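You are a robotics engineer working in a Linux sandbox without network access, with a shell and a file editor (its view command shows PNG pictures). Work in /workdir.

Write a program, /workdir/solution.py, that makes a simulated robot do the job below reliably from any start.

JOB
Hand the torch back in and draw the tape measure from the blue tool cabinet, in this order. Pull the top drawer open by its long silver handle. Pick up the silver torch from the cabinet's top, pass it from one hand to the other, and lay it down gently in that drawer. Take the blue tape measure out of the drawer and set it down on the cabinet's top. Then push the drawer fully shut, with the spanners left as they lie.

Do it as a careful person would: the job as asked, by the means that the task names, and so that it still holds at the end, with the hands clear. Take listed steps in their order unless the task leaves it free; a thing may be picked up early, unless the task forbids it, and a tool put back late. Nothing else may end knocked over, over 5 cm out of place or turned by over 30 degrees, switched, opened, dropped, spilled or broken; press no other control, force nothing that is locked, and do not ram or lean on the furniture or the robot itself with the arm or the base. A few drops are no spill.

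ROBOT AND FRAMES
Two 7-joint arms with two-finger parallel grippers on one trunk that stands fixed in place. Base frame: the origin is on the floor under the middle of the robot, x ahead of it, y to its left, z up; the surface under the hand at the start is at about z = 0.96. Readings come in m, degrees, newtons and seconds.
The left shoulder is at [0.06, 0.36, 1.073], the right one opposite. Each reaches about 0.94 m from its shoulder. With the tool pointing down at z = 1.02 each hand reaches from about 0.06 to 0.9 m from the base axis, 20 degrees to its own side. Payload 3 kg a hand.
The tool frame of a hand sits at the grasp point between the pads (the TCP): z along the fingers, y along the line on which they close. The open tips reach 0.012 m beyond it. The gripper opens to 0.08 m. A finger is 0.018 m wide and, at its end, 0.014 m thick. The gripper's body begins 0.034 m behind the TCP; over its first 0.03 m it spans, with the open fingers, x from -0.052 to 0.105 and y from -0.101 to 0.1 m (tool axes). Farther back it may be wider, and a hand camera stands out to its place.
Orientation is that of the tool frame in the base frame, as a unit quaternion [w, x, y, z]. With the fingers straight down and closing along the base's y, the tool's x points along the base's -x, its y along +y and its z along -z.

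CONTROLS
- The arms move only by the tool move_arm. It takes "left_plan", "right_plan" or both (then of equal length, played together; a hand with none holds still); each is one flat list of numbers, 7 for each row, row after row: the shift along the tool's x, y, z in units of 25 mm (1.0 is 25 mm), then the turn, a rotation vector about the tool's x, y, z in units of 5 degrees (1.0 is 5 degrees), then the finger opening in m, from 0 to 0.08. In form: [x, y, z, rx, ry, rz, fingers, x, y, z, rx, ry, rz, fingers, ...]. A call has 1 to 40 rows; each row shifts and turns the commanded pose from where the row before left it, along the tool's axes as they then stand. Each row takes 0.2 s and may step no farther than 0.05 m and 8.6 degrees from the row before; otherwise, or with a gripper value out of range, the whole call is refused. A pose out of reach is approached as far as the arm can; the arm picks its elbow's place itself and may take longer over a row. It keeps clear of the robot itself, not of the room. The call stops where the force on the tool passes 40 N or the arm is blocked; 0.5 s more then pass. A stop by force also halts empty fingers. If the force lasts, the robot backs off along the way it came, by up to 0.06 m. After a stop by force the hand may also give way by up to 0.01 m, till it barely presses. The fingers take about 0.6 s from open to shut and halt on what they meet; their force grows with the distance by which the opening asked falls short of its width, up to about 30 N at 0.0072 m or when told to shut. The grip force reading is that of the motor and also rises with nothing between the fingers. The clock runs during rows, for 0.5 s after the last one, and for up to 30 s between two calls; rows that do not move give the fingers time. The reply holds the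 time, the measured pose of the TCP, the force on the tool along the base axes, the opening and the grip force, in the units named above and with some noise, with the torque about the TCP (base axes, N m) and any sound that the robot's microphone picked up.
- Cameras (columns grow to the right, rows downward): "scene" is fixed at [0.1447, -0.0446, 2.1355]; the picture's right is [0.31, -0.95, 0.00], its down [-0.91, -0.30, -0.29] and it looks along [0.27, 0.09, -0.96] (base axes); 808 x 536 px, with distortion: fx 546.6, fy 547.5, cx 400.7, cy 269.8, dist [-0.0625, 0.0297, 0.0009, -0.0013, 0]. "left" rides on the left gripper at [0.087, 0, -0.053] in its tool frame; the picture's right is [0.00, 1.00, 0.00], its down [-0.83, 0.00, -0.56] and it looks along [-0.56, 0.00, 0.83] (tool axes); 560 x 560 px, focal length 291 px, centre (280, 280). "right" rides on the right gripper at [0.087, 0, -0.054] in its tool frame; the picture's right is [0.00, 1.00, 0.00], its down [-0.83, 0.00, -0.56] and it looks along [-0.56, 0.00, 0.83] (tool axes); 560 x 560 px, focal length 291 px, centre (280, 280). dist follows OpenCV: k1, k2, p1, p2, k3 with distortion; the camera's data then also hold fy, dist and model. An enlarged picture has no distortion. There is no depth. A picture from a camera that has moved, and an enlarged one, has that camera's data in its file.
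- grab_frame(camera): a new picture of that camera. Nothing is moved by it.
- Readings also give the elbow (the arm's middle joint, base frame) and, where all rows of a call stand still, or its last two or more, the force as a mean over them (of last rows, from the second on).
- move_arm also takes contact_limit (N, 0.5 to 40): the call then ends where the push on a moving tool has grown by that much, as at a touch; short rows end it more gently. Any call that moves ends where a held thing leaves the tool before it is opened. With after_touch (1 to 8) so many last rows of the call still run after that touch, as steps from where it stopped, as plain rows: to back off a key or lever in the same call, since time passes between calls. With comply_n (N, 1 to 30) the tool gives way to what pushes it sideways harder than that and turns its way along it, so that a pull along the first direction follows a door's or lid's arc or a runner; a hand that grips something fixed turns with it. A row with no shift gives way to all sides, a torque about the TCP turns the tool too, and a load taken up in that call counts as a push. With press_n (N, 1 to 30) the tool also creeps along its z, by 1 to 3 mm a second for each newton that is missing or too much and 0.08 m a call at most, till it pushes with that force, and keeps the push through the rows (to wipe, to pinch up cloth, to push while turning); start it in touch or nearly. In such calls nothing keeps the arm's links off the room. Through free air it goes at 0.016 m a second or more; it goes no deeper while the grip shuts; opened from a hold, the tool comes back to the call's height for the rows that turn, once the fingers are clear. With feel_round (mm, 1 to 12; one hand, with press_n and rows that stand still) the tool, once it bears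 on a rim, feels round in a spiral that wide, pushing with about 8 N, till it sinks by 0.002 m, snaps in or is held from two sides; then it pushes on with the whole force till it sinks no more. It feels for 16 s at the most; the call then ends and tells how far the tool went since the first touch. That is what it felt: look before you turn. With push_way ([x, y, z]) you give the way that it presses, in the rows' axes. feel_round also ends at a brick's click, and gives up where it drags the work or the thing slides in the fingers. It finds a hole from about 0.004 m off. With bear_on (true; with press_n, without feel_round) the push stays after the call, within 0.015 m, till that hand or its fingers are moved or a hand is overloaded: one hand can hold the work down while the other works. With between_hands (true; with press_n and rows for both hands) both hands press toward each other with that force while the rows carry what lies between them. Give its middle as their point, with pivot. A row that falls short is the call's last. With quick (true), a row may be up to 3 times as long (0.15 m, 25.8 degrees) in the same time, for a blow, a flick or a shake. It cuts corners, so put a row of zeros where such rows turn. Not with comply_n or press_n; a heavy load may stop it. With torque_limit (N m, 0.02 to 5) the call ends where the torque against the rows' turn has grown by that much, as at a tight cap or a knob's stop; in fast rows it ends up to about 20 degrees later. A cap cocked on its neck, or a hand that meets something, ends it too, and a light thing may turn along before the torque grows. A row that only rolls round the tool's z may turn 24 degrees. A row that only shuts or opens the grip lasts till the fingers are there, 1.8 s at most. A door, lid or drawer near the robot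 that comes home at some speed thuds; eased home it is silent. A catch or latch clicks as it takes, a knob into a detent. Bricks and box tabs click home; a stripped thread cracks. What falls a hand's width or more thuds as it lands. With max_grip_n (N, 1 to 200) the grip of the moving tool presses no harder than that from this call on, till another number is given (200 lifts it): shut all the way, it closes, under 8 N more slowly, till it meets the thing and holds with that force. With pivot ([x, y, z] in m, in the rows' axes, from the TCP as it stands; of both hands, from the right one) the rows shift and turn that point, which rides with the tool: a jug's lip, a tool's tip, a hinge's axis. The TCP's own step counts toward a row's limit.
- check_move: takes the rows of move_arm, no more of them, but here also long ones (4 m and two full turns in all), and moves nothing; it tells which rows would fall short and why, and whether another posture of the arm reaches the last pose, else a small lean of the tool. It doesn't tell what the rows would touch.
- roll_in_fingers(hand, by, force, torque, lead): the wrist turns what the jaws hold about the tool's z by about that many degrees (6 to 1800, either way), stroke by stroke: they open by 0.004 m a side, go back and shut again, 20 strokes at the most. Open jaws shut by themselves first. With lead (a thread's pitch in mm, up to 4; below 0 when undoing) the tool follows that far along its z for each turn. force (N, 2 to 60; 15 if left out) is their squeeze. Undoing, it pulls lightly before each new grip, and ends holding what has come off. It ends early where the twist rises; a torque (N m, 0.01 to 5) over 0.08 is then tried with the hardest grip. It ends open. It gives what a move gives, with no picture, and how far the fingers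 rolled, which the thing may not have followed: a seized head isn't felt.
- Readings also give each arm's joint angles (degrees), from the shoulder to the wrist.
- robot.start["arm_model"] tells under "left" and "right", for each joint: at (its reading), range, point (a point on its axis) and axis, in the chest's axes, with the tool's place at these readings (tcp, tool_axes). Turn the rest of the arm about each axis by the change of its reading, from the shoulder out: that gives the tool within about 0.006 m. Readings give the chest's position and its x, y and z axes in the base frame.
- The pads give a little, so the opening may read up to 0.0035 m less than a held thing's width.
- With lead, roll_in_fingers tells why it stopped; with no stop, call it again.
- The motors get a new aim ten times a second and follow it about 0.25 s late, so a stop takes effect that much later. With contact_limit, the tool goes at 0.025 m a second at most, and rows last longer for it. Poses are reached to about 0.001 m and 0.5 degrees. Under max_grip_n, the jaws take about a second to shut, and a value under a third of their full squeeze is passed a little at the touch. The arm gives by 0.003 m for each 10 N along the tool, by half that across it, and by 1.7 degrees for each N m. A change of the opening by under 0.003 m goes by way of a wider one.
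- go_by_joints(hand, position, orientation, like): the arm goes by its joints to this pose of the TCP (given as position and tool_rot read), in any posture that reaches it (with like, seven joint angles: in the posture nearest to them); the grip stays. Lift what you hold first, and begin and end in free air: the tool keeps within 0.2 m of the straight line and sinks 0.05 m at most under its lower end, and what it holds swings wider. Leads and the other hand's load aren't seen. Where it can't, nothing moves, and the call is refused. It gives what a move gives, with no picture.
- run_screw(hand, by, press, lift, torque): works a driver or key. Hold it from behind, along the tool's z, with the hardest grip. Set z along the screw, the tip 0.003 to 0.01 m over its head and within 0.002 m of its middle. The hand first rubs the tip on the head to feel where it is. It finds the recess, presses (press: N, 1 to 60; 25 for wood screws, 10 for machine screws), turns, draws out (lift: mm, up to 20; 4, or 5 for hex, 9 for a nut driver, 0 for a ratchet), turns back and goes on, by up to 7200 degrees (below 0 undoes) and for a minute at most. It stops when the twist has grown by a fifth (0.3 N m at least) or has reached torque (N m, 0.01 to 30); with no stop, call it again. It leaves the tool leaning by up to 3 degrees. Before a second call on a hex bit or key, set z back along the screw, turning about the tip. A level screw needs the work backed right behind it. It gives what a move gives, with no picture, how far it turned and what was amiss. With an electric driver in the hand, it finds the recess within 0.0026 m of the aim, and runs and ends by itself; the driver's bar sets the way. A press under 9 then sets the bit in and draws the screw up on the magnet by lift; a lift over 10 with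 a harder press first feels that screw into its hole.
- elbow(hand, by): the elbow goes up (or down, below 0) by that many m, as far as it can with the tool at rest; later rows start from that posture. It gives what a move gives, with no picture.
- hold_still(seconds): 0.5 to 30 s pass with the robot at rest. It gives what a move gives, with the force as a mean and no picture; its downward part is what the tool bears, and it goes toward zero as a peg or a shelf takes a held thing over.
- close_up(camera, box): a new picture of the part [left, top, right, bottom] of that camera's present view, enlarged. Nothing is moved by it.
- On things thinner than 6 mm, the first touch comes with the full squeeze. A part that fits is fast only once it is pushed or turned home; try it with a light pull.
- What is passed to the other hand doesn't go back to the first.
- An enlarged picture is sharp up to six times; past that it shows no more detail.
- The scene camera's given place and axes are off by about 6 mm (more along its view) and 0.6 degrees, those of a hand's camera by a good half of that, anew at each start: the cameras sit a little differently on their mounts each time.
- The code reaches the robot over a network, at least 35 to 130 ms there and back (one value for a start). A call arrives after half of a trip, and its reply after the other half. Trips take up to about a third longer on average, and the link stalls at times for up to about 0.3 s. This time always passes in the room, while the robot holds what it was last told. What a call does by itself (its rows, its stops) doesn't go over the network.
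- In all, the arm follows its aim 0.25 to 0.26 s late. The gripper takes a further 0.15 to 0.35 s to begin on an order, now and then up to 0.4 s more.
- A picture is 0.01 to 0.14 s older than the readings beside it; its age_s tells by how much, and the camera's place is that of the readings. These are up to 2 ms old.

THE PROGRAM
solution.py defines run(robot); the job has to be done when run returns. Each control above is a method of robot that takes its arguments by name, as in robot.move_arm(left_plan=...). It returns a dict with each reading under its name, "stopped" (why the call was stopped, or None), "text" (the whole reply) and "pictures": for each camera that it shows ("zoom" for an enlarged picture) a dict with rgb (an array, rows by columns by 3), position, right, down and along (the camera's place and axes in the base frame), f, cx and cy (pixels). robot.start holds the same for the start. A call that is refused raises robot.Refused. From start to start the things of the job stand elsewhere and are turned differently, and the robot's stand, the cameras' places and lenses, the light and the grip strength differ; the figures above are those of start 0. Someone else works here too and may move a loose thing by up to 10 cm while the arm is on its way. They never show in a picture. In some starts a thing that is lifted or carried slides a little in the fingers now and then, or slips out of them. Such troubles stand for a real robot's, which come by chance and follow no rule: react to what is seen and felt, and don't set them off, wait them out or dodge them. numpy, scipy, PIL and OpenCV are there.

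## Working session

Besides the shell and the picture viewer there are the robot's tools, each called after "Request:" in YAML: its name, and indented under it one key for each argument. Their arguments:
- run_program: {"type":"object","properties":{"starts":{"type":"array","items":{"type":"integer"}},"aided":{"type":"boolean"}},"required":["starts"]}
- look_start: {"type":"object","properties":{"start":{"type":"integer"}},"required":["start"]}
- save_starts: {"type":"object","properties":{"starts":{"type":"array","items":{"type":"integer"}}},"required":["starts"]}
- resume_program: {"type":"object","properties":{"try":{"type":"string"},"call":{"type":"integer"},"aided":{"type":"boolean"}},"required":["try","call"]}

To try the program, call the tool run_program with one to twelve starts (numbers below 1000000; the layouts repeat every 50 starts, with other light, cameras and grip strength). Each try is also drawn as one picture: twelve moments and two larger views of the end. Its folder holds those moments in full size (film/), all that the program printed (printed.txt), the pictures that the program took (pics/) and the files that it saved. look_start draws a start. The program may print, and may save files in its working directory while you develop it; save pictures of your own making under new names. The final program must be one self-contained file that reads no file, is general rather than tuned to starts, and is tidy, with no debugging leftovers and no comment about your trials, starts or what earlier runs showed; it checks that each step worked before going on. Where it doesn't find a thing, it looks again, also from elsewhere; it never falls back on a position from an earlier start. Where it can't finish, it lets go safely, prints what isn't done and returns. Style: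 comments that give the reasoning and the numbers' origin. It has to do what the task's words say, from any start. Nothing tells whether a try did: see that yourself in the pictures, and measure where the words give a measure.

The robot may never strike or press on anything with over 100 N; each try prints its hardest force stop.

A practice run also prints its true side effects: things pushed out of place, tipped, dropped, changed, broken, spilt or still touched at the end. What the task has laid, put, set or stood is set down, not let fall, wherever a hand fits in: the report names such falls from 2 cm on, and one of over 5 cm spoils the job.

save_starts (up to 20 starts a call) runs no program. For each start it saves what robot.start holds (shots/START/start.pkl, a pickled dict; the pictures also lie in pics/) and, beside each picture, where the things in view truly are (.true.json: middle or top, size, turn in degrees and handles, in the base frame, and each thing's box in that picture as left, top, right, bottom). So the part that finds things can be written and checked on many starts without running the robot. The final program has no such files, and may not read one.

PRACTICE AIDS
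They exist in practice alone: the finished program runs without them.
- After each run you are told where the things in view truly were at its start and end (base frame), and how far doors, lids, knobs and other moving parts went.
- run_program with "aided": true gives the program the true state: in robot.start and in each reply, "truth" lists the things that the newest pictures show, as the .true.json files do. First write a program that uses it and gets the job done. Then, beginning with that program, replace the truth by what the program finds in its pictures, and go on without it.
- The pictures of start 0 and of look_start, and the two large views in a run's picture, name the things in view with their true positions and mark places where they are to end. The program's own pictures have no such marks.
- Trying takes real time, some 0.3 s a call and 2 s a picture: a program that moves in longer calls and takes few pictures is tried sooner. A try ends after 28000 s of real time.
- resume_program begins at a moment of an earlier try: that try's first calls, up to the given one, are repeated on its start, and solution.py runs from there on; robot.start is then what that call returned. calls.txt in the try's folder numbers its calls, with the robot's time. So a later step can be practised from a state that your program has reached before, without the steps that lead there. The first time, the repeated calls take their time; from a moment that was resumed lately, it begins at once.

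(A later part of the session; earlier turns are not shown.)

Request:
run_program:
  starts: [53406,96559,51071,48760,60347,86191,38257,95467,17973,58699,32042,46988]
  aided: true

```text
start 53406: the program ran to its end; ended at 268 s after 127 calls; force stops 0; side effects: none; picture: runs/050_start53406/film.png
truly, at the start (base frame, m): top tool cabinet drawer middle [0.771, -0.04, 0.872], slid to 0.0 (shut 0.0, open 0.375); torch middle [0.824, 0.18, 0.982], turned -143.0 degrees; tool cabinet top top [0.87, -0.04, 0.96], turned -90.0 degrees; oil can middle [0.722, -0.23, 1.053], turned -80.0 degrees
truly, at the end (base frame, m): top tool cabinet drawer middle [0.771, -0.04, 0.872], slid to 0.0 (shut 0.0, open 0.375); torch middle [0.779, 0.051, 0.872], turned -178.0 degrees; tape measure middle [0.823, -0.04, 0.993], turned -10.0 degrees; tool cabinet top top [0.87, -0.04, 0.96], turned -90.0 degrees
truly, parts that move: top tool cabinet drawer slides from 0 (shut) to 375 (open) mm: 0 at the start, 0 to 355.9 on the way, 0 at the end; second tool cabinet drawer slides from 0 (shut) to 375 (open) mm: 0 at the start, 0 to 0 on the way, 0 at the end; third tool cabinet drawer slides from 0 (shut) to 375 (open) mm: 0 at the start, 0 to 0 on the way, 0 at the end; fourth tool cabinet drawer slides from 0 (shut) to 375 (open) mm: 0 at the start, 0 to 0 on the way, 0 at the end

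start 96559: the program ran to its end; ended at 367 s after 196 calls; force stops 0; side effects: none; picture: runs/050_start96559/film.png
truly, at the start (base frame, m): top tool cabinet drawer middle [0.621, 0.01, 0.872], slid to 0.0 (shut 0.0, open 0.375); torch middle [0.815, 0.11, 0.982], turned -146.0 degrees; tool cabinet top top [0.72, 0.01, 0.96], turned -90.0 degrees; oil can middle [0.62, -0.112, 1.053], turned -80.0 degrees; measuring jug middle [0.85, -0.23, 1.032], turned -60.0 degrees
truly, at the end (base frame, m): top tool cabinet drawer middle [0.621, 0.01, 0.872], slid to -0.0 (shut 0.0, open 0.375); torch middle [0.653, 0.111, 0.871], turned 178.0 degrees; tape measure middle [0.653, 0.057, 0.993], turned -70.0 degrees; tool cabinet top top [0.72, 0.01, 0.96], turned -90.0 degrees; polisher switch middle [0.515, -0.67, 0.933], turned to 0.0 degrees (shut 0.0, open 90.0)
truly, parts that move: top tool cabinet drawer slides from 0 (shut) to 375 (open) mm: 0 at the start, 0 to 326.9 on the way, -0 at the end; polisher switch turns from 0 (shut) to 90 (open) degrees: 0 at the start, 0 to 0 on the way, 0 at the end

start 51071: the program ran to its end; ended at 272 s after 139 calls; force stops 0; side effects: none; picture: runs/050_start51071/film.png
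truly, at the start (base frame, m): top tool cabinet drawer middle [0.671, 0.06, 0.872], slid to 0.0 (shut 0.0, open 0.375); torch middle [0.65, 0.345, 0.982], turned -14.0 degrees; tool cabinet top top [0.77, 0.06, 0.96], turned -90.0 degrees; oil can middle [0.612, -0.13, 1.053], turned -80.0 degrees
truly, at the end (base frame, m): top tool cabinet drawer middle [0.671, 0.06, 0.872], slid to 0.0 (shut 0.0, open 0.375); torch middle [0.765, 0.15, 0.868], turned 176.0 degrees; tape measure middle [0.725, 0.074, 0.993], turned -84.0 degrees; tool cabinet top top [0.77, 0.06, 0.96], turned -90.0 degrees; polisher switch middle [0.565, -0.62, 0.933], turned to 0.0 degrees (shut 0.0, open 90.0)
truly, parts that move: top tool cabinet drawer slides from 0 (shut) to 375 (open) mm: 0 at the start, 0 to 355.5 on the way, 0 at the end; vice screw bar turns from 0 (shut) to 200 (open) degrees: 0 at the start, 0 to 0 on the way, 0 at the end; vice jaw slides from 0 (shut) to 80 (open) mm: 0 at the start, 0 to 0 on the way, 0 at the end; polisher mop turns from 0 (shut) to 360 (open) degrees: 0 at the start, 0 to 0 on the way, 0 at the end; polisher switch turns from 0 (shut) to 90 (open) degrees: 0 at the start, 0 to 0 on the way, 0 at the end

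start 48760: the program ran to its end; ended at 264 s after 142 calls; force stops 0; side effects: none; picture: runs/050_start48760/film.png
truly, at the start (base frame, m): top tool cabinet drawer middle [0.571, -0.04, 0.872], slid to 0.0 (shut 0.0, open 0.375); torch middle [0.669, 0.054, 0.982], turned -93.0 degrees; tool cabinet top top [0.67, -0.04, 0.96], turned -90.0 degrees; oil can middle [0.57, -0.285, 1.053], turned -80.0 degrees; measuring jug middle [0.8, -0.28, 1.032], turned -60.0 degrees
truly, at the end (base frame, m): top tool cabinet drawer middle [0.571, -0.04, 0.872], slid to 0.0 (shut 0.0, open 0.375); torch middle [0.632, 0.053, 0.868], turned -165.0 degrees; tape measure middle [0.622, -0.041, 0.993], turned 155.0 degrees; tool cabinet top top [0.67, -0.04, 0.96], turned -90.0 degrees; polisher switch middle [0.465, -0.72, 0.933], turned to 0.0 degrees (shut 0.0, open 90.0)
truly, parts that move: top tool cabinet drawer slides from 0 (shut) to 375 (open) mm: 0 at the start, 0 to 258.2 on the way, 0 at the end; polisher switch turns from 0 (shut) to 90 (open) degrees: 0 at the start, 0 to 0 on the way, 0 at the end; vice screw bar turns from 0 (shut) to 200 (open) degrees: 0 at the start, 0 to 0 on the way, 0 at the end

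start 60347: the program ran to its end; ended at 251 s after 125 calls; force stops 0; side effects: none; picture: runs/050_start60347/film.png
truly, at the start (base frame, m): top tool cabinet drawer middle [0.621, 0.01, 0.872], slid to 0.0 (shut 0.0, open 0.375); torch middle [0.661, 0.082, 0.982], turned 78.0 degrees; tool cabinet top top [0.72, 0.01, 0.96], turned -90.0 degrees; oil can middle [0.579, -0.18, 1.053], turned -80.0 degrees; measuring jug middle [0.85, -0.23, 1.032], turned -60.0 degrees; second tool cabinet drawer middle [0.621, 0.01, 0.779], slid to 0.0 (shut 0.0, open 0.375)
truly, at the end (base frame, m): top tool cabinet drawer middle [0.621, 0.01, 0.872], slid to -0.0 (shut 0.0, open 0.375); torch middle [0.631, 0.094, 0.868], turned -177.0 degrees; tape measure middle [0.679, 0.01, 0.993], turned -145.0 degrees; tool cabinet top top [0.72, 0.01, 0.96], turned -90.0 degrees; polisher switch middle [0.515, -0.67, 0.933], turned to 0.0 degrees (shut 0.0, open 90.0)
truly, parts that move: top tool cabinet drawer slides from 0 (shut) to 375 (open) mm: 0 at the start, 0 to 328.6 on the way, -0 at the end; second tool cabinet drawer slides from 0 (shut) to 375 (open) mm: 0 at the start, 0 to 0 on the way, 0 at the end; polisher switch turns from 0 (shut) to 90 (open) degrees: 0 at the start, 0 to 0 on the way, 0 at the end; third tool cabinet drawer slides from 0 (shut) to 375 (open) mm: 0 at the start, 0 to 0 on the way, 0 at the end; fourth tool cabinet drawer slides from 0 (shut) to 375 (open) mm: 0 at the start, 0 to 0 on the way, 0 at the end

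start 86191: the program ran to its end; ended at 331 s after 159 calls; force stops 0; side effects: none; picture: runs/050_start86191/film.png
truly, at the start (base frame, m): top tool cabinet drawer middle [0.621, -0.09, 0.872], slid to 0.0 (shut 0.0, open 0.375); torch middle [0.653, 0.166, 0.982], turned 138.0 degrees; tool cabinet top top [0.72, -0.09, 0.96], turned -90.0 degrees; oil can middle [0.551, -0.28, 1.053], turned -80.0 degrees; measuring jug middle [0.85, -0.33, 1.032], turned -60.0 degrees
truly, at the end (base frame, m): top tool cabinet drawer middle [0.621, -0.09, 0.872], slid to 0.0001 (shut 0.0, open 0.375); torch middle [0.627, 0.004, 0.872], turned -180.0 degrees; tape measure middle [0.678, -0.088, 0.993], turned 90.0 degrees; tool cabinet top top [0.72, -0.09, 0.96], turned -90.0 degrees; polisher switch middle [0.515, -0.77, 0.933], turned to 0.0 degrees (shut 0.0, open 90.0)
truly, parts that move: top tool cabinet drawer slides from 0 (shut) to 375 (open) mm: 0 at the start, 0 to 331.2 on the way, 0.1 at the end; second tool cabinet drawer slides from 0 (shut) to 375 (open) mm: 0 at the start, 0 to 0 on the way, 0 at the end; third tool cabinet drawer slides from 0 (shut) to 375 (open) mm: 0 at the start, 0 to 0 on the way, 0 at the end; fourth tool cabinet drawer slides from 0 (shut) to 375 (open) mm: 0 at the start, 0 to 0 on the way, 0 at the end; vice jaw slides from 0 (shut) to 80 (open) mm: 0 at the start, 0 to 0 on the way, 0 at the end; vice screw bar turns from 0 (shut) to 200 (open) degrees: 0 at the start, 0 to 0 on the way, 0 at the end; polisher switch turns from 0 (shut) to 90 (open) degrees: 0 at the start, 0 to 0 on the way, 0 at the end

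start 38257: the program ran to its end; ended at 269 s after 143 calls; force stops 0; side effects: none; picture: runs/050_start38257/film.png
truly, at the start (base frame, m): top tool cabinet drawer middle [0.621, 0.01, 0.872], slid to 0.0 (shut 0.0, open 0.375); torch middle [0.767, 0.26, 0.982], turned -28.0 degrees; tool cabinet top top [0.72, 0.01, 0.96], turned -90.0 degrees; oil can middle [0.62, -0.114, 1.053], turned -80.0 degrees; measuring jug middle [0.85, -0.23, 1.032], turned -60.0 degrees
truly, at the end (base frame, m): top tool cabinet drawer middle [0.621, 0.01, 0.872], slid to 0.0 (shut 0.0, open 0.375); torch middle [0.698, 0.111, 0.871], turned -176.0 degrees; tape measure middle [0.668, 0.046, 0.993], turned -65.0 degrees; tool cabinet top top [0.72, 0.01, 0.96], turned -90.0 degrees; polisher switch middle [0.515, -0.67, 0.933], turned to 0.0 degrees (shut 0.0, open 90.0)
truly, parts that move: top tool cabinet drawer slides from 0 (shut) to 375 (open) mm: 0 at the start, 0 to 324.9 on the way, 0 at the end; polisher switch turns from 0 (shut) to 90 (open) degrees: 0 at the start, 0 to 0 on the way, 0 at the end; polisher mop turns from 0 (shut) to 360 (open) degrees: 0 at the start, 0 to 0 on the way, 0 at the end

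start 95467: the program ran to its end; ended at 278 s after 151 calls; force stops 0; side effects: none; picture: runs/050_start95467/film.png
truly, at the start (base frame, m): top tool cabinet drawer middle [0.571, -0.04, 0.872], slid to 0.0 (shut 0.0, open 0.375); torch middle [0.586, 0.09, 0.982], turned 35.0 degrees; tool cabinet top top [0.67, -0.04, 0.96], turned -90.0 degrees; oil can middle [0.57, -0.278, 1.053], turned -80.0 degrees; measuring jug middle [0.8, -0.28, 1.032], turned -60.0 degrees
truly, at the end (base frame, m): top tool cabinet drawer middle [0.571, -0.04, 0.872], slid to 0.0 (shut 0.0, open 0.375); torch middle [0.616, -0.13, 0.872], turned -15.0 degrees; tape measure middle [0.625, -0.041, 0.993], turned -117.0 degrees; tool cabinet top top [0.67, -0.04, 0.96], turned -90.0 degrees; polisher switch middle [0.465, -0.72, 0.933], turned to 0.0 degrees (shut 0.0, open 90.0)
truly, parts that move: top tool cabinet drawer slides from 0 (shut) to 375 (open) mm: 0 at the start, 0 to 257.3 on the way, 0 at the end; vice screw bar turns from 0 (shut) to 200 (open) degrees: 0 at the start, 0 to 0 on the way, 0 at the end; polisher switch turns from 0 (shut) to 90 (open) degrees: 0 at the start, 0 to 0 on the way, 0 at the end

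start 17973: the program ran to its end; ended at 240 s after 125 calls; force stops 0; side effects: none; picture: runs/050_start17973/film.png
truly, at the start (base frame, m): top tool cabinet drawer middle [0.571, -0.04, 0.872], slid to 0.0 (shut 0.0, open 0.375); torch middle [0.731, 0.157, 0.982], turned 168.0 degrees; tool cabinet top top [0.67, -0.04, 0.96], turned -90.0 degrees; oil can middle [0.501, -0.23, 1.053], turned -80.0 degrees; measuring jug middle [0.8, -0.28, 1.032], turned -60.0 degrees; vice jaw middle [0.74, 0.6, 0.92], slid to 0.0 (shut 0.0, open 0.08); vice screw bar middle [0.665, 0.6, 0.896], turned to 0.0 degrees (shut 0.0, open 200.0)
truly, at the end (base frame, m): top tool cabinet drawer middle [0.571, -0.04, 0.872], slid to -0.0 (shut 0.0, open 0.375); torch middle [0.616, 0.204, 0.87], turned 20.0 degrees; tape measure middle [0.628, -0.043, 0.993], turned -165.0 degrees; tool cabinet top top [0.67, -0.04, 0.96], turned -90.0 degrees; polisher switch middle [0.465, -0.72, 0.933], turned to 0.0 degrees (shut 0.0, open 90.0)
truly, parts that move: top tool cabinet drawer slides from 0 (shut) to 375 (open) mm: 0 at the start, 0 to 260.2 on the way, -0 at the end; vice jaw slides from 0 (shut) to 80 (open) mm: 0 at the start, 0 to 0 on the way, 0 at the end; vice screw bar turns from 0 (shut) to 200 (open) degrees: 0 at the start, 0 to 0 on the way, 0 at the end; polisher switch turns from 0 (shut) to 90 (open) degrees: 0 at the start, 0 to 0 on the way, 0 at the end

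start 58699: the program ran to its end; ended at 299 s after 156 calls; force stops 0; side effects: none; picture: runs/050_start58699/film.png
truly, at the start (base frame, m): top tool cabinet drawer middle [0.671, 0.01, 0.872], slid to 0.0 (shut 0.0, open 0.375); torch middle [0.868, 0.133, 0.982], turned 72.0 degrees; tool cabinet top top [0.77, 0.01, 0.96], turned -90.0 degrees; oil can middle [0.727, -0.18, 1.053], turned -80.0 degrees; measuring jug middle [0.9, -0.23, 1.032], turned -60.0 degrees
truly, at the end (base frame, m): top tool cabinet drawer middle [0.671, 0.01, 0.872], slid to -0.0 (shut 0.0, open 0.375); torch middle [0.773, 0.097, 0.87], turned -177.0 degrees; tape measure middle [0.716, 0.015, 0.993], turned -130.0 degrees; tool cabinet top top [0.77, 0.01, 0.96], turned -90.0 degrees; polisher switch middle [0.565, -0.67, 0.933], turned to 0.0 degrees (shut 0.0, open 90.0)
truly, parts that move: top tool cabinet drawer slides from 0 (shut) to 375 (open) mm: 0 at the start, 0 to 368.5 on the way, -0 at the end; vice screw bar turns from 0 (shut) to 200 (open) degrees: 0 at the start, 0 to 0 on the way, 0 at the end; vice jaw slides from 0 (shut) to 80 (open) mm: 0 at the start, 0 to 0 on the way, 0 at the end; polisher switch turns from 0 (shut) to 90 (open) degrees: 0 at the start, 0 to 0 on the way, 0 at the end

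start 32042: the program ran to its end; ended at 243 s after 123 calls; force stops 0; side effects: none; picture: runs/050_start32042/film.png
truly, at the start (base frame, m): top tool cabinet drawer middle [0.621, 0.01, 0.872], slid to 0.0 (shut 0.0, open 0.375); torch middle [0.599, 0.295, 0.982], turned 16.0 degrees; tool cabinet top top [0.72, 0.01, 0.96], turned -90.0 degrees; oil can middle [0.62, -0.246, 1.053], turned -80.0 degrees; measuring jug middle [0.85, -0.23, 1.032], turned -60.0 degrees
truly, at the end (base frame, m): top tool cabinet drawer middle [0.621, 0.01, 0.872], slid to -0.0 (shut 0.0, open 0.375); torch middle [0.627, 0.108, 0.871], turned 170.0 degrees; tape measure middle [0.672, 0.009, 0.993], turned -120.0 degrees; tool cabinet top top [0.72, 0.01, 0.96], turned -90.0 degrees; polisher switch middle [0.515, -0.67, 0.933], turned to 0.0 degrees (shut 0.0, open 90.0)
truly, parts that move: top tool cabinet drawer slides from 0 (shut) to 375 (open) mm: 0 at the start, 0 to 326.1 on the way, -0 at the end; polisher switch turns from 0 (shut) to 90 (open) degrees: 0 at the start, 0 to 0 on the way, 0 at the end

start 46988: the program ran to its end; ended at 247 s after 121 calls; force stops 0; side effects: none; picture: runs/050_start46988/film.png
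truly, at the start (base frame, m): top tool cabinet drawer middle [0.621, 0.06, 0.872], slid to 0.0 (shut 0.0, open 0.375); torch middle [0.766, 0.142, 0.982], turned -46.0 degrees; tool cabinet top top [0.72, 0.06, 0.96], turned -90.0 degrees; oil can middle [0.62, -0.185, 1.053], turned -80.0 degrees; measuring jug middle [0.85, -0.18, 1.032], turned -60.0 degrees
truly, at the end (base frame, m): top tool cabinet drawer middle [0.621, 0.06, 0.872], slid to 0.0001 (shut 0.0, open 0.375); torch middle [0.683, -0.051, 0.869], turned 164.0 degrees; tape measure middle [0.67, 0.058, 0.993], turned 31.0 degrees; tool cabinet top top [0.72, 0.06, 0.96], turned -90.0 degrees; polisher switch middle [0.515, -0.62, 0.933], turned to 0.0 degrees (shut 0.0, open 90.0)
truly, parts that move: top tool cabinet drawer slides from 0 (shut) to 375 (open) mm: 0 at the start, 0 to 302.7 on the way, 0.1 at the end; polisher switch turns from 0 (shut) to 90 (open) degrees: 0 at the start, 0 to 0 on the way, 0 at the end
```

```bash
cd /workdir; dev/sm 50 | cut -c1-170; cp -r dev/src dev/src_ctx8a
```

```text
== 050_start17973
   open 0.260 depth -0.188 lat -0.035 yaw -165 err [-1. -2.]
== 050_start32042
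   open 0.326 depth -0.111 lat -0.079 yaw -123 err [-2. -0.]
== 050_start38257
   open 0.325 depth -0.038 lat -0.082 yaw 4 err [2. 1.]
   #53 SLIP L [0.253 0.262 1.038]
== 050_start46988
   open 0.302 depth -0.052 lat 0.080 yaw 41 err [-1. -2.]
   #69 inhand [0.6 -3.1 10.6] yaw -4.5 tilt 83 M [-0.11
   cab [0.82 3.3 0.03] elbow-wall 0.33 wall 185
== 050_start48760
   open 0.258 depth -0.177 lat -0.136 yaw 146 err [2. -0.] spanners 4
   #67 SLIP R [-0.072 -0.524 1.299]
   #136 t253 R n16 [-0.033 -0.064 0.916] [-0. -90. 90.] w0.0238 F [-1.9, -3.4, -0.1] T20 STOP16: touch
== 050_start51071
   open 0.355 depth -0.225 lat -0.261 yaw -88 err [-1. -2.]
== 050_start53406
   #24 t52 R n10 [-0.387 -0.002 0.916] [-0. -90. 90.] w0.0238 F [-1.4, 2.5, -5.7] T10 STOP7: touch
   open 0.356 depth 0.023 lat -0.056 yaw -12 err [3. -1.]
== 050_start58699
   open 0.368 depth -0.144 lat -0.247 yaw -151 err [1. -1.]
   #73 t142 R n12 [-0.14 0.093 1.058] [4. 4. 179.] w0.0001 F [-0.4, 0.1, 0.0] ['heard: thud']
   #73 inhand [23.9 3.8 184.1] yaw 8.3 tilt 108 M [-0.0
== 050_start60347
   open 0.328 depth -0.089 lat -0.246 yaw -146 err [1. 1.]
== 050_start86191
   open 0.307 depth 0.038 lat -0.038 yaw 90 err [1. -0.]
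   #99 t197 L n10 [-0.363 0.197 0.916] [0. -90. -90.] w0.0239 F [1.1, -0.9, -0.1] T10 STOP10: touch
   #153 t319 L n16 [-0.033 0.196 0.916] [-0. -90. -90.] w0.0238 F [-1.5, -4.1, 0.4] T20 STOP16: touch
   cab [-1.28 -0.58 -0.15] elbow-wall 0.12 wall 229
== 050_start95467
   open 0.257 depth -0.193 lat 0.040 yaw -112 err [-1. -1.]
   #60 >> look_for ['torch', 'left'] wall 108
== 050_start96559
   open 0.327 depth -0.264 lat -0.173 yaw -106 err [0. 1.]
   #73 t140 R n12 [-0.158 0.09 1.06] [-0. -4. 1.] w0.0000 F [0.1, 0.1, -0.4] ['heard: thud']
   #73 inhand [40.5 -63.1 184.3] yaw -5.7 tilt 73 M [0.
   #132 SLIP L [-0.25 -0.176 0.969]
```

```bash
cd /workdir; awk '/^#5[0-9] /{p=1} /^#95 /{p=0} p' runs/050_start48760/log.txt | sed 's/ \+/ /g' | grep -v "view v\|>> look_again" | cut -c1-200 | head -60; grep find_spanners runs/050_start48760/log.txt | sed 's/ \+/ /g'
```

```text
#50 t91 R n2 [0.226 0.036 0.989] [-3. 0. 87.] w0.0435 F [0.5, -0.5, -2.5] q [ 21 33 13 84 -10 66 -51] 
 inhand [-2.4 1.1 -4.9] yaw 0.8 tilt 0 M [-0.13, -0.03, -0.01] pics []
#51 t94 R n8 [0.226 0.039 1.06 ] [-3. 0. 87.] w0.0435 F [0.4, -0.1, -1.7] q [ 21 31 14 77 -10 75 -52] 
 inhand [-2.8 1.1 -4.4] yaw 0.8 tilt 0 M [-0.1, 0.01, -0.02] pics []
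>> pass_torch ['right'] wall 107
#53 t98 R n12 [0.239 0.099 1.043] [ 25. 3. 146.] w0.0435 F [-0.3, 0.1, -1.8] q [ 5 36 33 82 5 56 -118] 
 inhand [-2.8 0.4 -4.9] yaw 2.0 tilt 27 M [-0.05, -0.09, 0.01] pics []
#54 t100 R n8 [0.246 0.138 1.031] [ 42. 5. -176.] w0.0435 F [0.4, -0.6, -1.6] q [ -5 46 48 82 9 46 -162] 
 inhand [-3.3 1. -4.2] yaw 2.3 tilt 43 M [0.0, -0.08, 0.03] pics []
#56 t103 L n12 [0.114 0.281 1.141] [-34. -3. 6.] w0.0797 F [0.1, -0.2, 0.9] q [ 15 -12 -11 126 35 65 -5] 
#57 t104 L n4 [0.156 0.198 1.097] [-44. -3. 5.] w0.0797 F [-0.4, 0.3, -0.6] q [ 19 -1 -9 122 52 58 -13] 
>> measure_torch ['right'] wall 115
<< slid False [ 0.184 0.131 1.034 5.718 -2.388] true [ 0.185 0.132 1.032 7.023 43. ]
#60 t109 L n19 [0.16 0.13 1.039] [-44. -3. 7.] w0.0797 F [0.9, 0.7, -0.3] q [ 23 7 -4 121 58 49 -14] T5 
#61 t111 L n3 [0.16 0.131 1.038] [-44. -3. 7.] w0.0283 F [-0.3, 2.6, -0.3] q [ 23 7 -4 121 58 49 -13] 
#62 t112 R n3 [0.246 0.138 1.031] [ 43. 5. -176.] w0.0799 F [0.3, 0.7, -0.3] q [ -5 46 48 82 10 46 -162] 
#63 t114 R n7 [0.253 0.078 1.096] [ 43. 5. -176.] w0.0799 F [0.6, -0.3, 0.1] q [ -13 39 50 84 14 54 -165] 
#65 t117 R n12 [ 0.186 -0.045 1.3 ] [ 35. 4. 145.] w0.0799 F [-0.1, -0.1, -0.2] q [ -26 12 47 81 25 82 -126] 
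#66 t120 R n12 [ 0.056 -0.287 1.299] [19. 2. 68.] w0.0799 F [0.6, -0.2, -0.4] q [-44 -22 30 105 29 101 -81] 
#67 t124 R n12 [-0.072 -0.524 1.299] [ 3. 0. -7.] w0.0799 F [0.1, -0.5, 0.4] q [-67 -33 22 113 13 100 -40] stopped in row 12 (left hand): the held thing left the tool; the commanded pose is now the me
>> after_drop [] wall 126
RES PRINT Looking again: the torch slipped out of the left hand.
>> leave ['left'] wall 126
#68 t126 L n10 [0.159 0.131 1.108] [-44. -3. 7.] w0.0204 F [1.0, 0.5, -0.2] q [ 22 2 -5 118 52 54 -5] 
>> look_for ['torch', 'left'] wall 127
#70 t128 R n6 [-0.095 -0.569 1.301] [ 0. 0. -21.] w0.0799 F [1.4, -0.1, -0.4] q [-71 -32 20 113 11 97 -32] 
#72 t131 L n10 [0.091 0.136 1.334] [-6. -4. -5.] w0.0795 F [-0.1, -0.3, 0.1] q [25 -3 3 85 4 92 23] 
#75 t134 L n8 [ 0.088 -0.019 1.335] [-9. -3. -8.] w0.0795 F [0.2, -0.1, -0.8] q [32 15 10 62 2 95 34] 
 find_torch [ 0.186 0.074 0.979 10.092] q0.92 true [ 0.188 0.071 0.976 12.023 143. ] 2.9s
 note torch q0.92
>> reach_for ['torch', ('left',)] wall 134
#78 t139 L n12 [0.167 0.033 1.198] [ -4. -3. -89.] w0.0795 F [-0.2, 0.2, -0.1] q [ 22 16 14 80 -2 79 -54] 
#79 t142 L n12 [0.244 0.082 1.059] [ 0. -3. -170.] w0.0795 F [0.8, -0.4, 0.1] q [ 14 28 18 83 -10 68 -137] 
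<< grasp left cost 0.01 [ 0.243 0.084 0.986 0.433 -2.43 -169.908] open 0.080 w 0.044 firm True
<< now [ 0.187 0.074 0.979 10.83 ] true [ 0.188 0.071 0.976 12.023 143. ]
#82 t144 L n5 [0.245 0.084 1.037] [ 0. -3. -170.] w0.0795 F [-0.5, 0.1, -0.3] q [ 13 29 18 85 -11 66 -137] T6 
<< now [ 0.186 0.073 0.979 10.329] true [ 0.188 0.071 0.976 12.023 143. ]
#84 t146 L n7 [0.244 0.083 1.006] [ 0. -3. -170.] w0.0795 F [0.1, 0.3, 0.4] q [ 13 30 17 88 -12 62 -136] T6 
<< now [ 0.187 0.075 0.979 11.565] true [ 0.188 0.071 0.976 12.023 143. ]
#86 t148 L n5 [0.246 0.084 0.987] [ 0. -3. -170.] w0.0795 F [0.0, 0.8, -0.2] q [ 13 31 17 88 -12 60 -136] T6 
#87 t149 L n3 [0.246 0.084 0.986] [ 0. -3. -170.] w0.0433 F [0.9, -0.1, -0.5] q [ 13 31 17 89 -12 59 -136] 
#88 t150 L n3 [0.246 0.084 0.986] [ 0. -3. -170.] w0.0433 F [0.0, 0.1, 0.9] q [ 13 31 17 88 -12 59 -136] 
>> leave ['left'] wall 142
#89 t151 L n2 [0.245 0.084 0.992] [ 0. -3. -170.] w0.0433 F [-0.4, 1.0, -1.1] q [ 13 31 17 89 -12 60 -136] 
 inhand [-1.4 2.3 3.4] yaw 3.0 tilt 143 M [0.04, -0.1, 0.0] pics []
#90 t154 L n9 [0.242 0.082 1.061] [ 0. -3. -170.] w0.0433 F [0.2, -0.6, -2.6] q [ 13 28 18 83 -11 69 -137] 
 inhand [-1.2 3.2 3.3] yaw 3.0 tilt 144 M [0.01, -0.06, -0.03] pics []
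>> set_down ['left'] wall 144
#92 t158 L n12 [0.054 0.082 1.06 ] [ -0. -0. -87.] w0.0433 F [-0.6, -0.4, -2.7] q [ 20 -1 17 121 0 59 -50] 
 inhand [-1.9 2.8 3.6] yaw 2.8 tilt 144 M [0.04, 0.03, 0.0] pics []
#93 t161 L n12 [-0.15 0.081 1.057] [-1. 2. 4.] w0.0433 F [-0.3, 0.5, -1.5] q [ 21 -30 30 146 19 62 43] 
 inhand [-1.7 2.6 3.3] yaw 3.0 tilt 145 M [-0.03, 0.1, 0.0] pics []
#94 t162 L n2 [-0.166 0.081 1.057] [-1. 2. 12.] w0.0433 F [0.1, 0.3, -1.1] q [ 21 -32 32 147 21 63 51] 
 inhand [-1.2 2.9 3.2] yaw 2.9 tilt 144 M [-0.04, 0.08, -0.01] pics []
#96 t170 L n39 [-0.124 0.08 0.884] [-0. 2. 12.] w0.0433 F [0.4, -1.1, -1.4] q [ 12 -2 40 153 7 30 57] T4 
 inhand [-1. 2.3 3.6] yaw 3.1 tilt 144 M [0.02, 0.09, 0.04] pics []
#97 t172 L n10 [-0.124 0.081 0.879] [-0. 2. 12.] w0.0433 F [-1.0, 0.3, -1.3] q [ 12 -1 40 154 6 29 58] T3 stopped in row 6 (left hand): the force on the tool changed by as much as was asked; the comma
 inhand [-0.9 2.9 3.3] yaw 3.1 tilt 144 M [-0.05, 0.11, 0.03] pics []
#98 t174 L n3 [-0.124 0.081 0.879] [-0. 2. 12.] w0.0634 F [0.6, 0.2, 1.0] q [ 12 -1 40 154 6 29 58] 
>> leave ['left'] wall 154
 find_spanners [array([-0.042, -0.169, -1.572]), array([-0.039, 0.166, -4.559]), array([-0.034, -0.002, -1.637]), array([ 0.073, 0.207, 41.647])] 2.7s
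```

```bash
cd /workdir; ls -d runs/*start14 runs/*start48 runs/*start64 runs/*start98 runs/*start[12]14 runs/*start[12]48 2>/dev/null
```

```text
runs/007_start14
runs/010_start48
runs/011_start14
runs/011_start48
runs/029_start14
runs/029_start48
runs/038_start64
runs/038_start98
```

```bash
cd /workdir; cat runs/038_start98/res.txt | cut -c1-250; ls runs/038_start98 | head -20; ls dev/*.py | xargs -n1 basename | xargs
```

```text
open 0.117 tape true depth -0.022 lat 0.079 yaw 138 err [-3.  2.] spanners 3
PRINT Stopped: the drawer has room to come out only 0.12 m, too little to lay the torch in.  Not done: pass the torch on and lay it in the drawer; set the tape measure on the top; shut the drawer.
END
cab [-1.39 -3.25  0.14] elbow-wall 0.49 wall 93
calls.txt
film
film.png
log.txt
pics
printed.txt
res.txt
solution.py
state_hand_in_torch.pkl
state_look_in_drawer.pkl
v01.pkl
v02.pkl
v03.pkl
v04.pkl
common.py e50.py e51.py e52.py e53.py e60.py e61.py e62.py e63.py e64.py e65.py e66.py e67.py e68.py e70.py e71.py e72.py e73.py e74.py e75.py e76.py e77.py e78.py e79.py e80.py ed.py fk.py good_ctx5_tail.py grid.py hooks.py lib0.py noslide.py off.py sheet.py t1.py t10.py t2.py t3.py t5.py t6.py t7.py t8.py t9.py t_elb.py t_wide.py tail.py tail_r.py tri.py tv1.py tv2.py x1.py
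```

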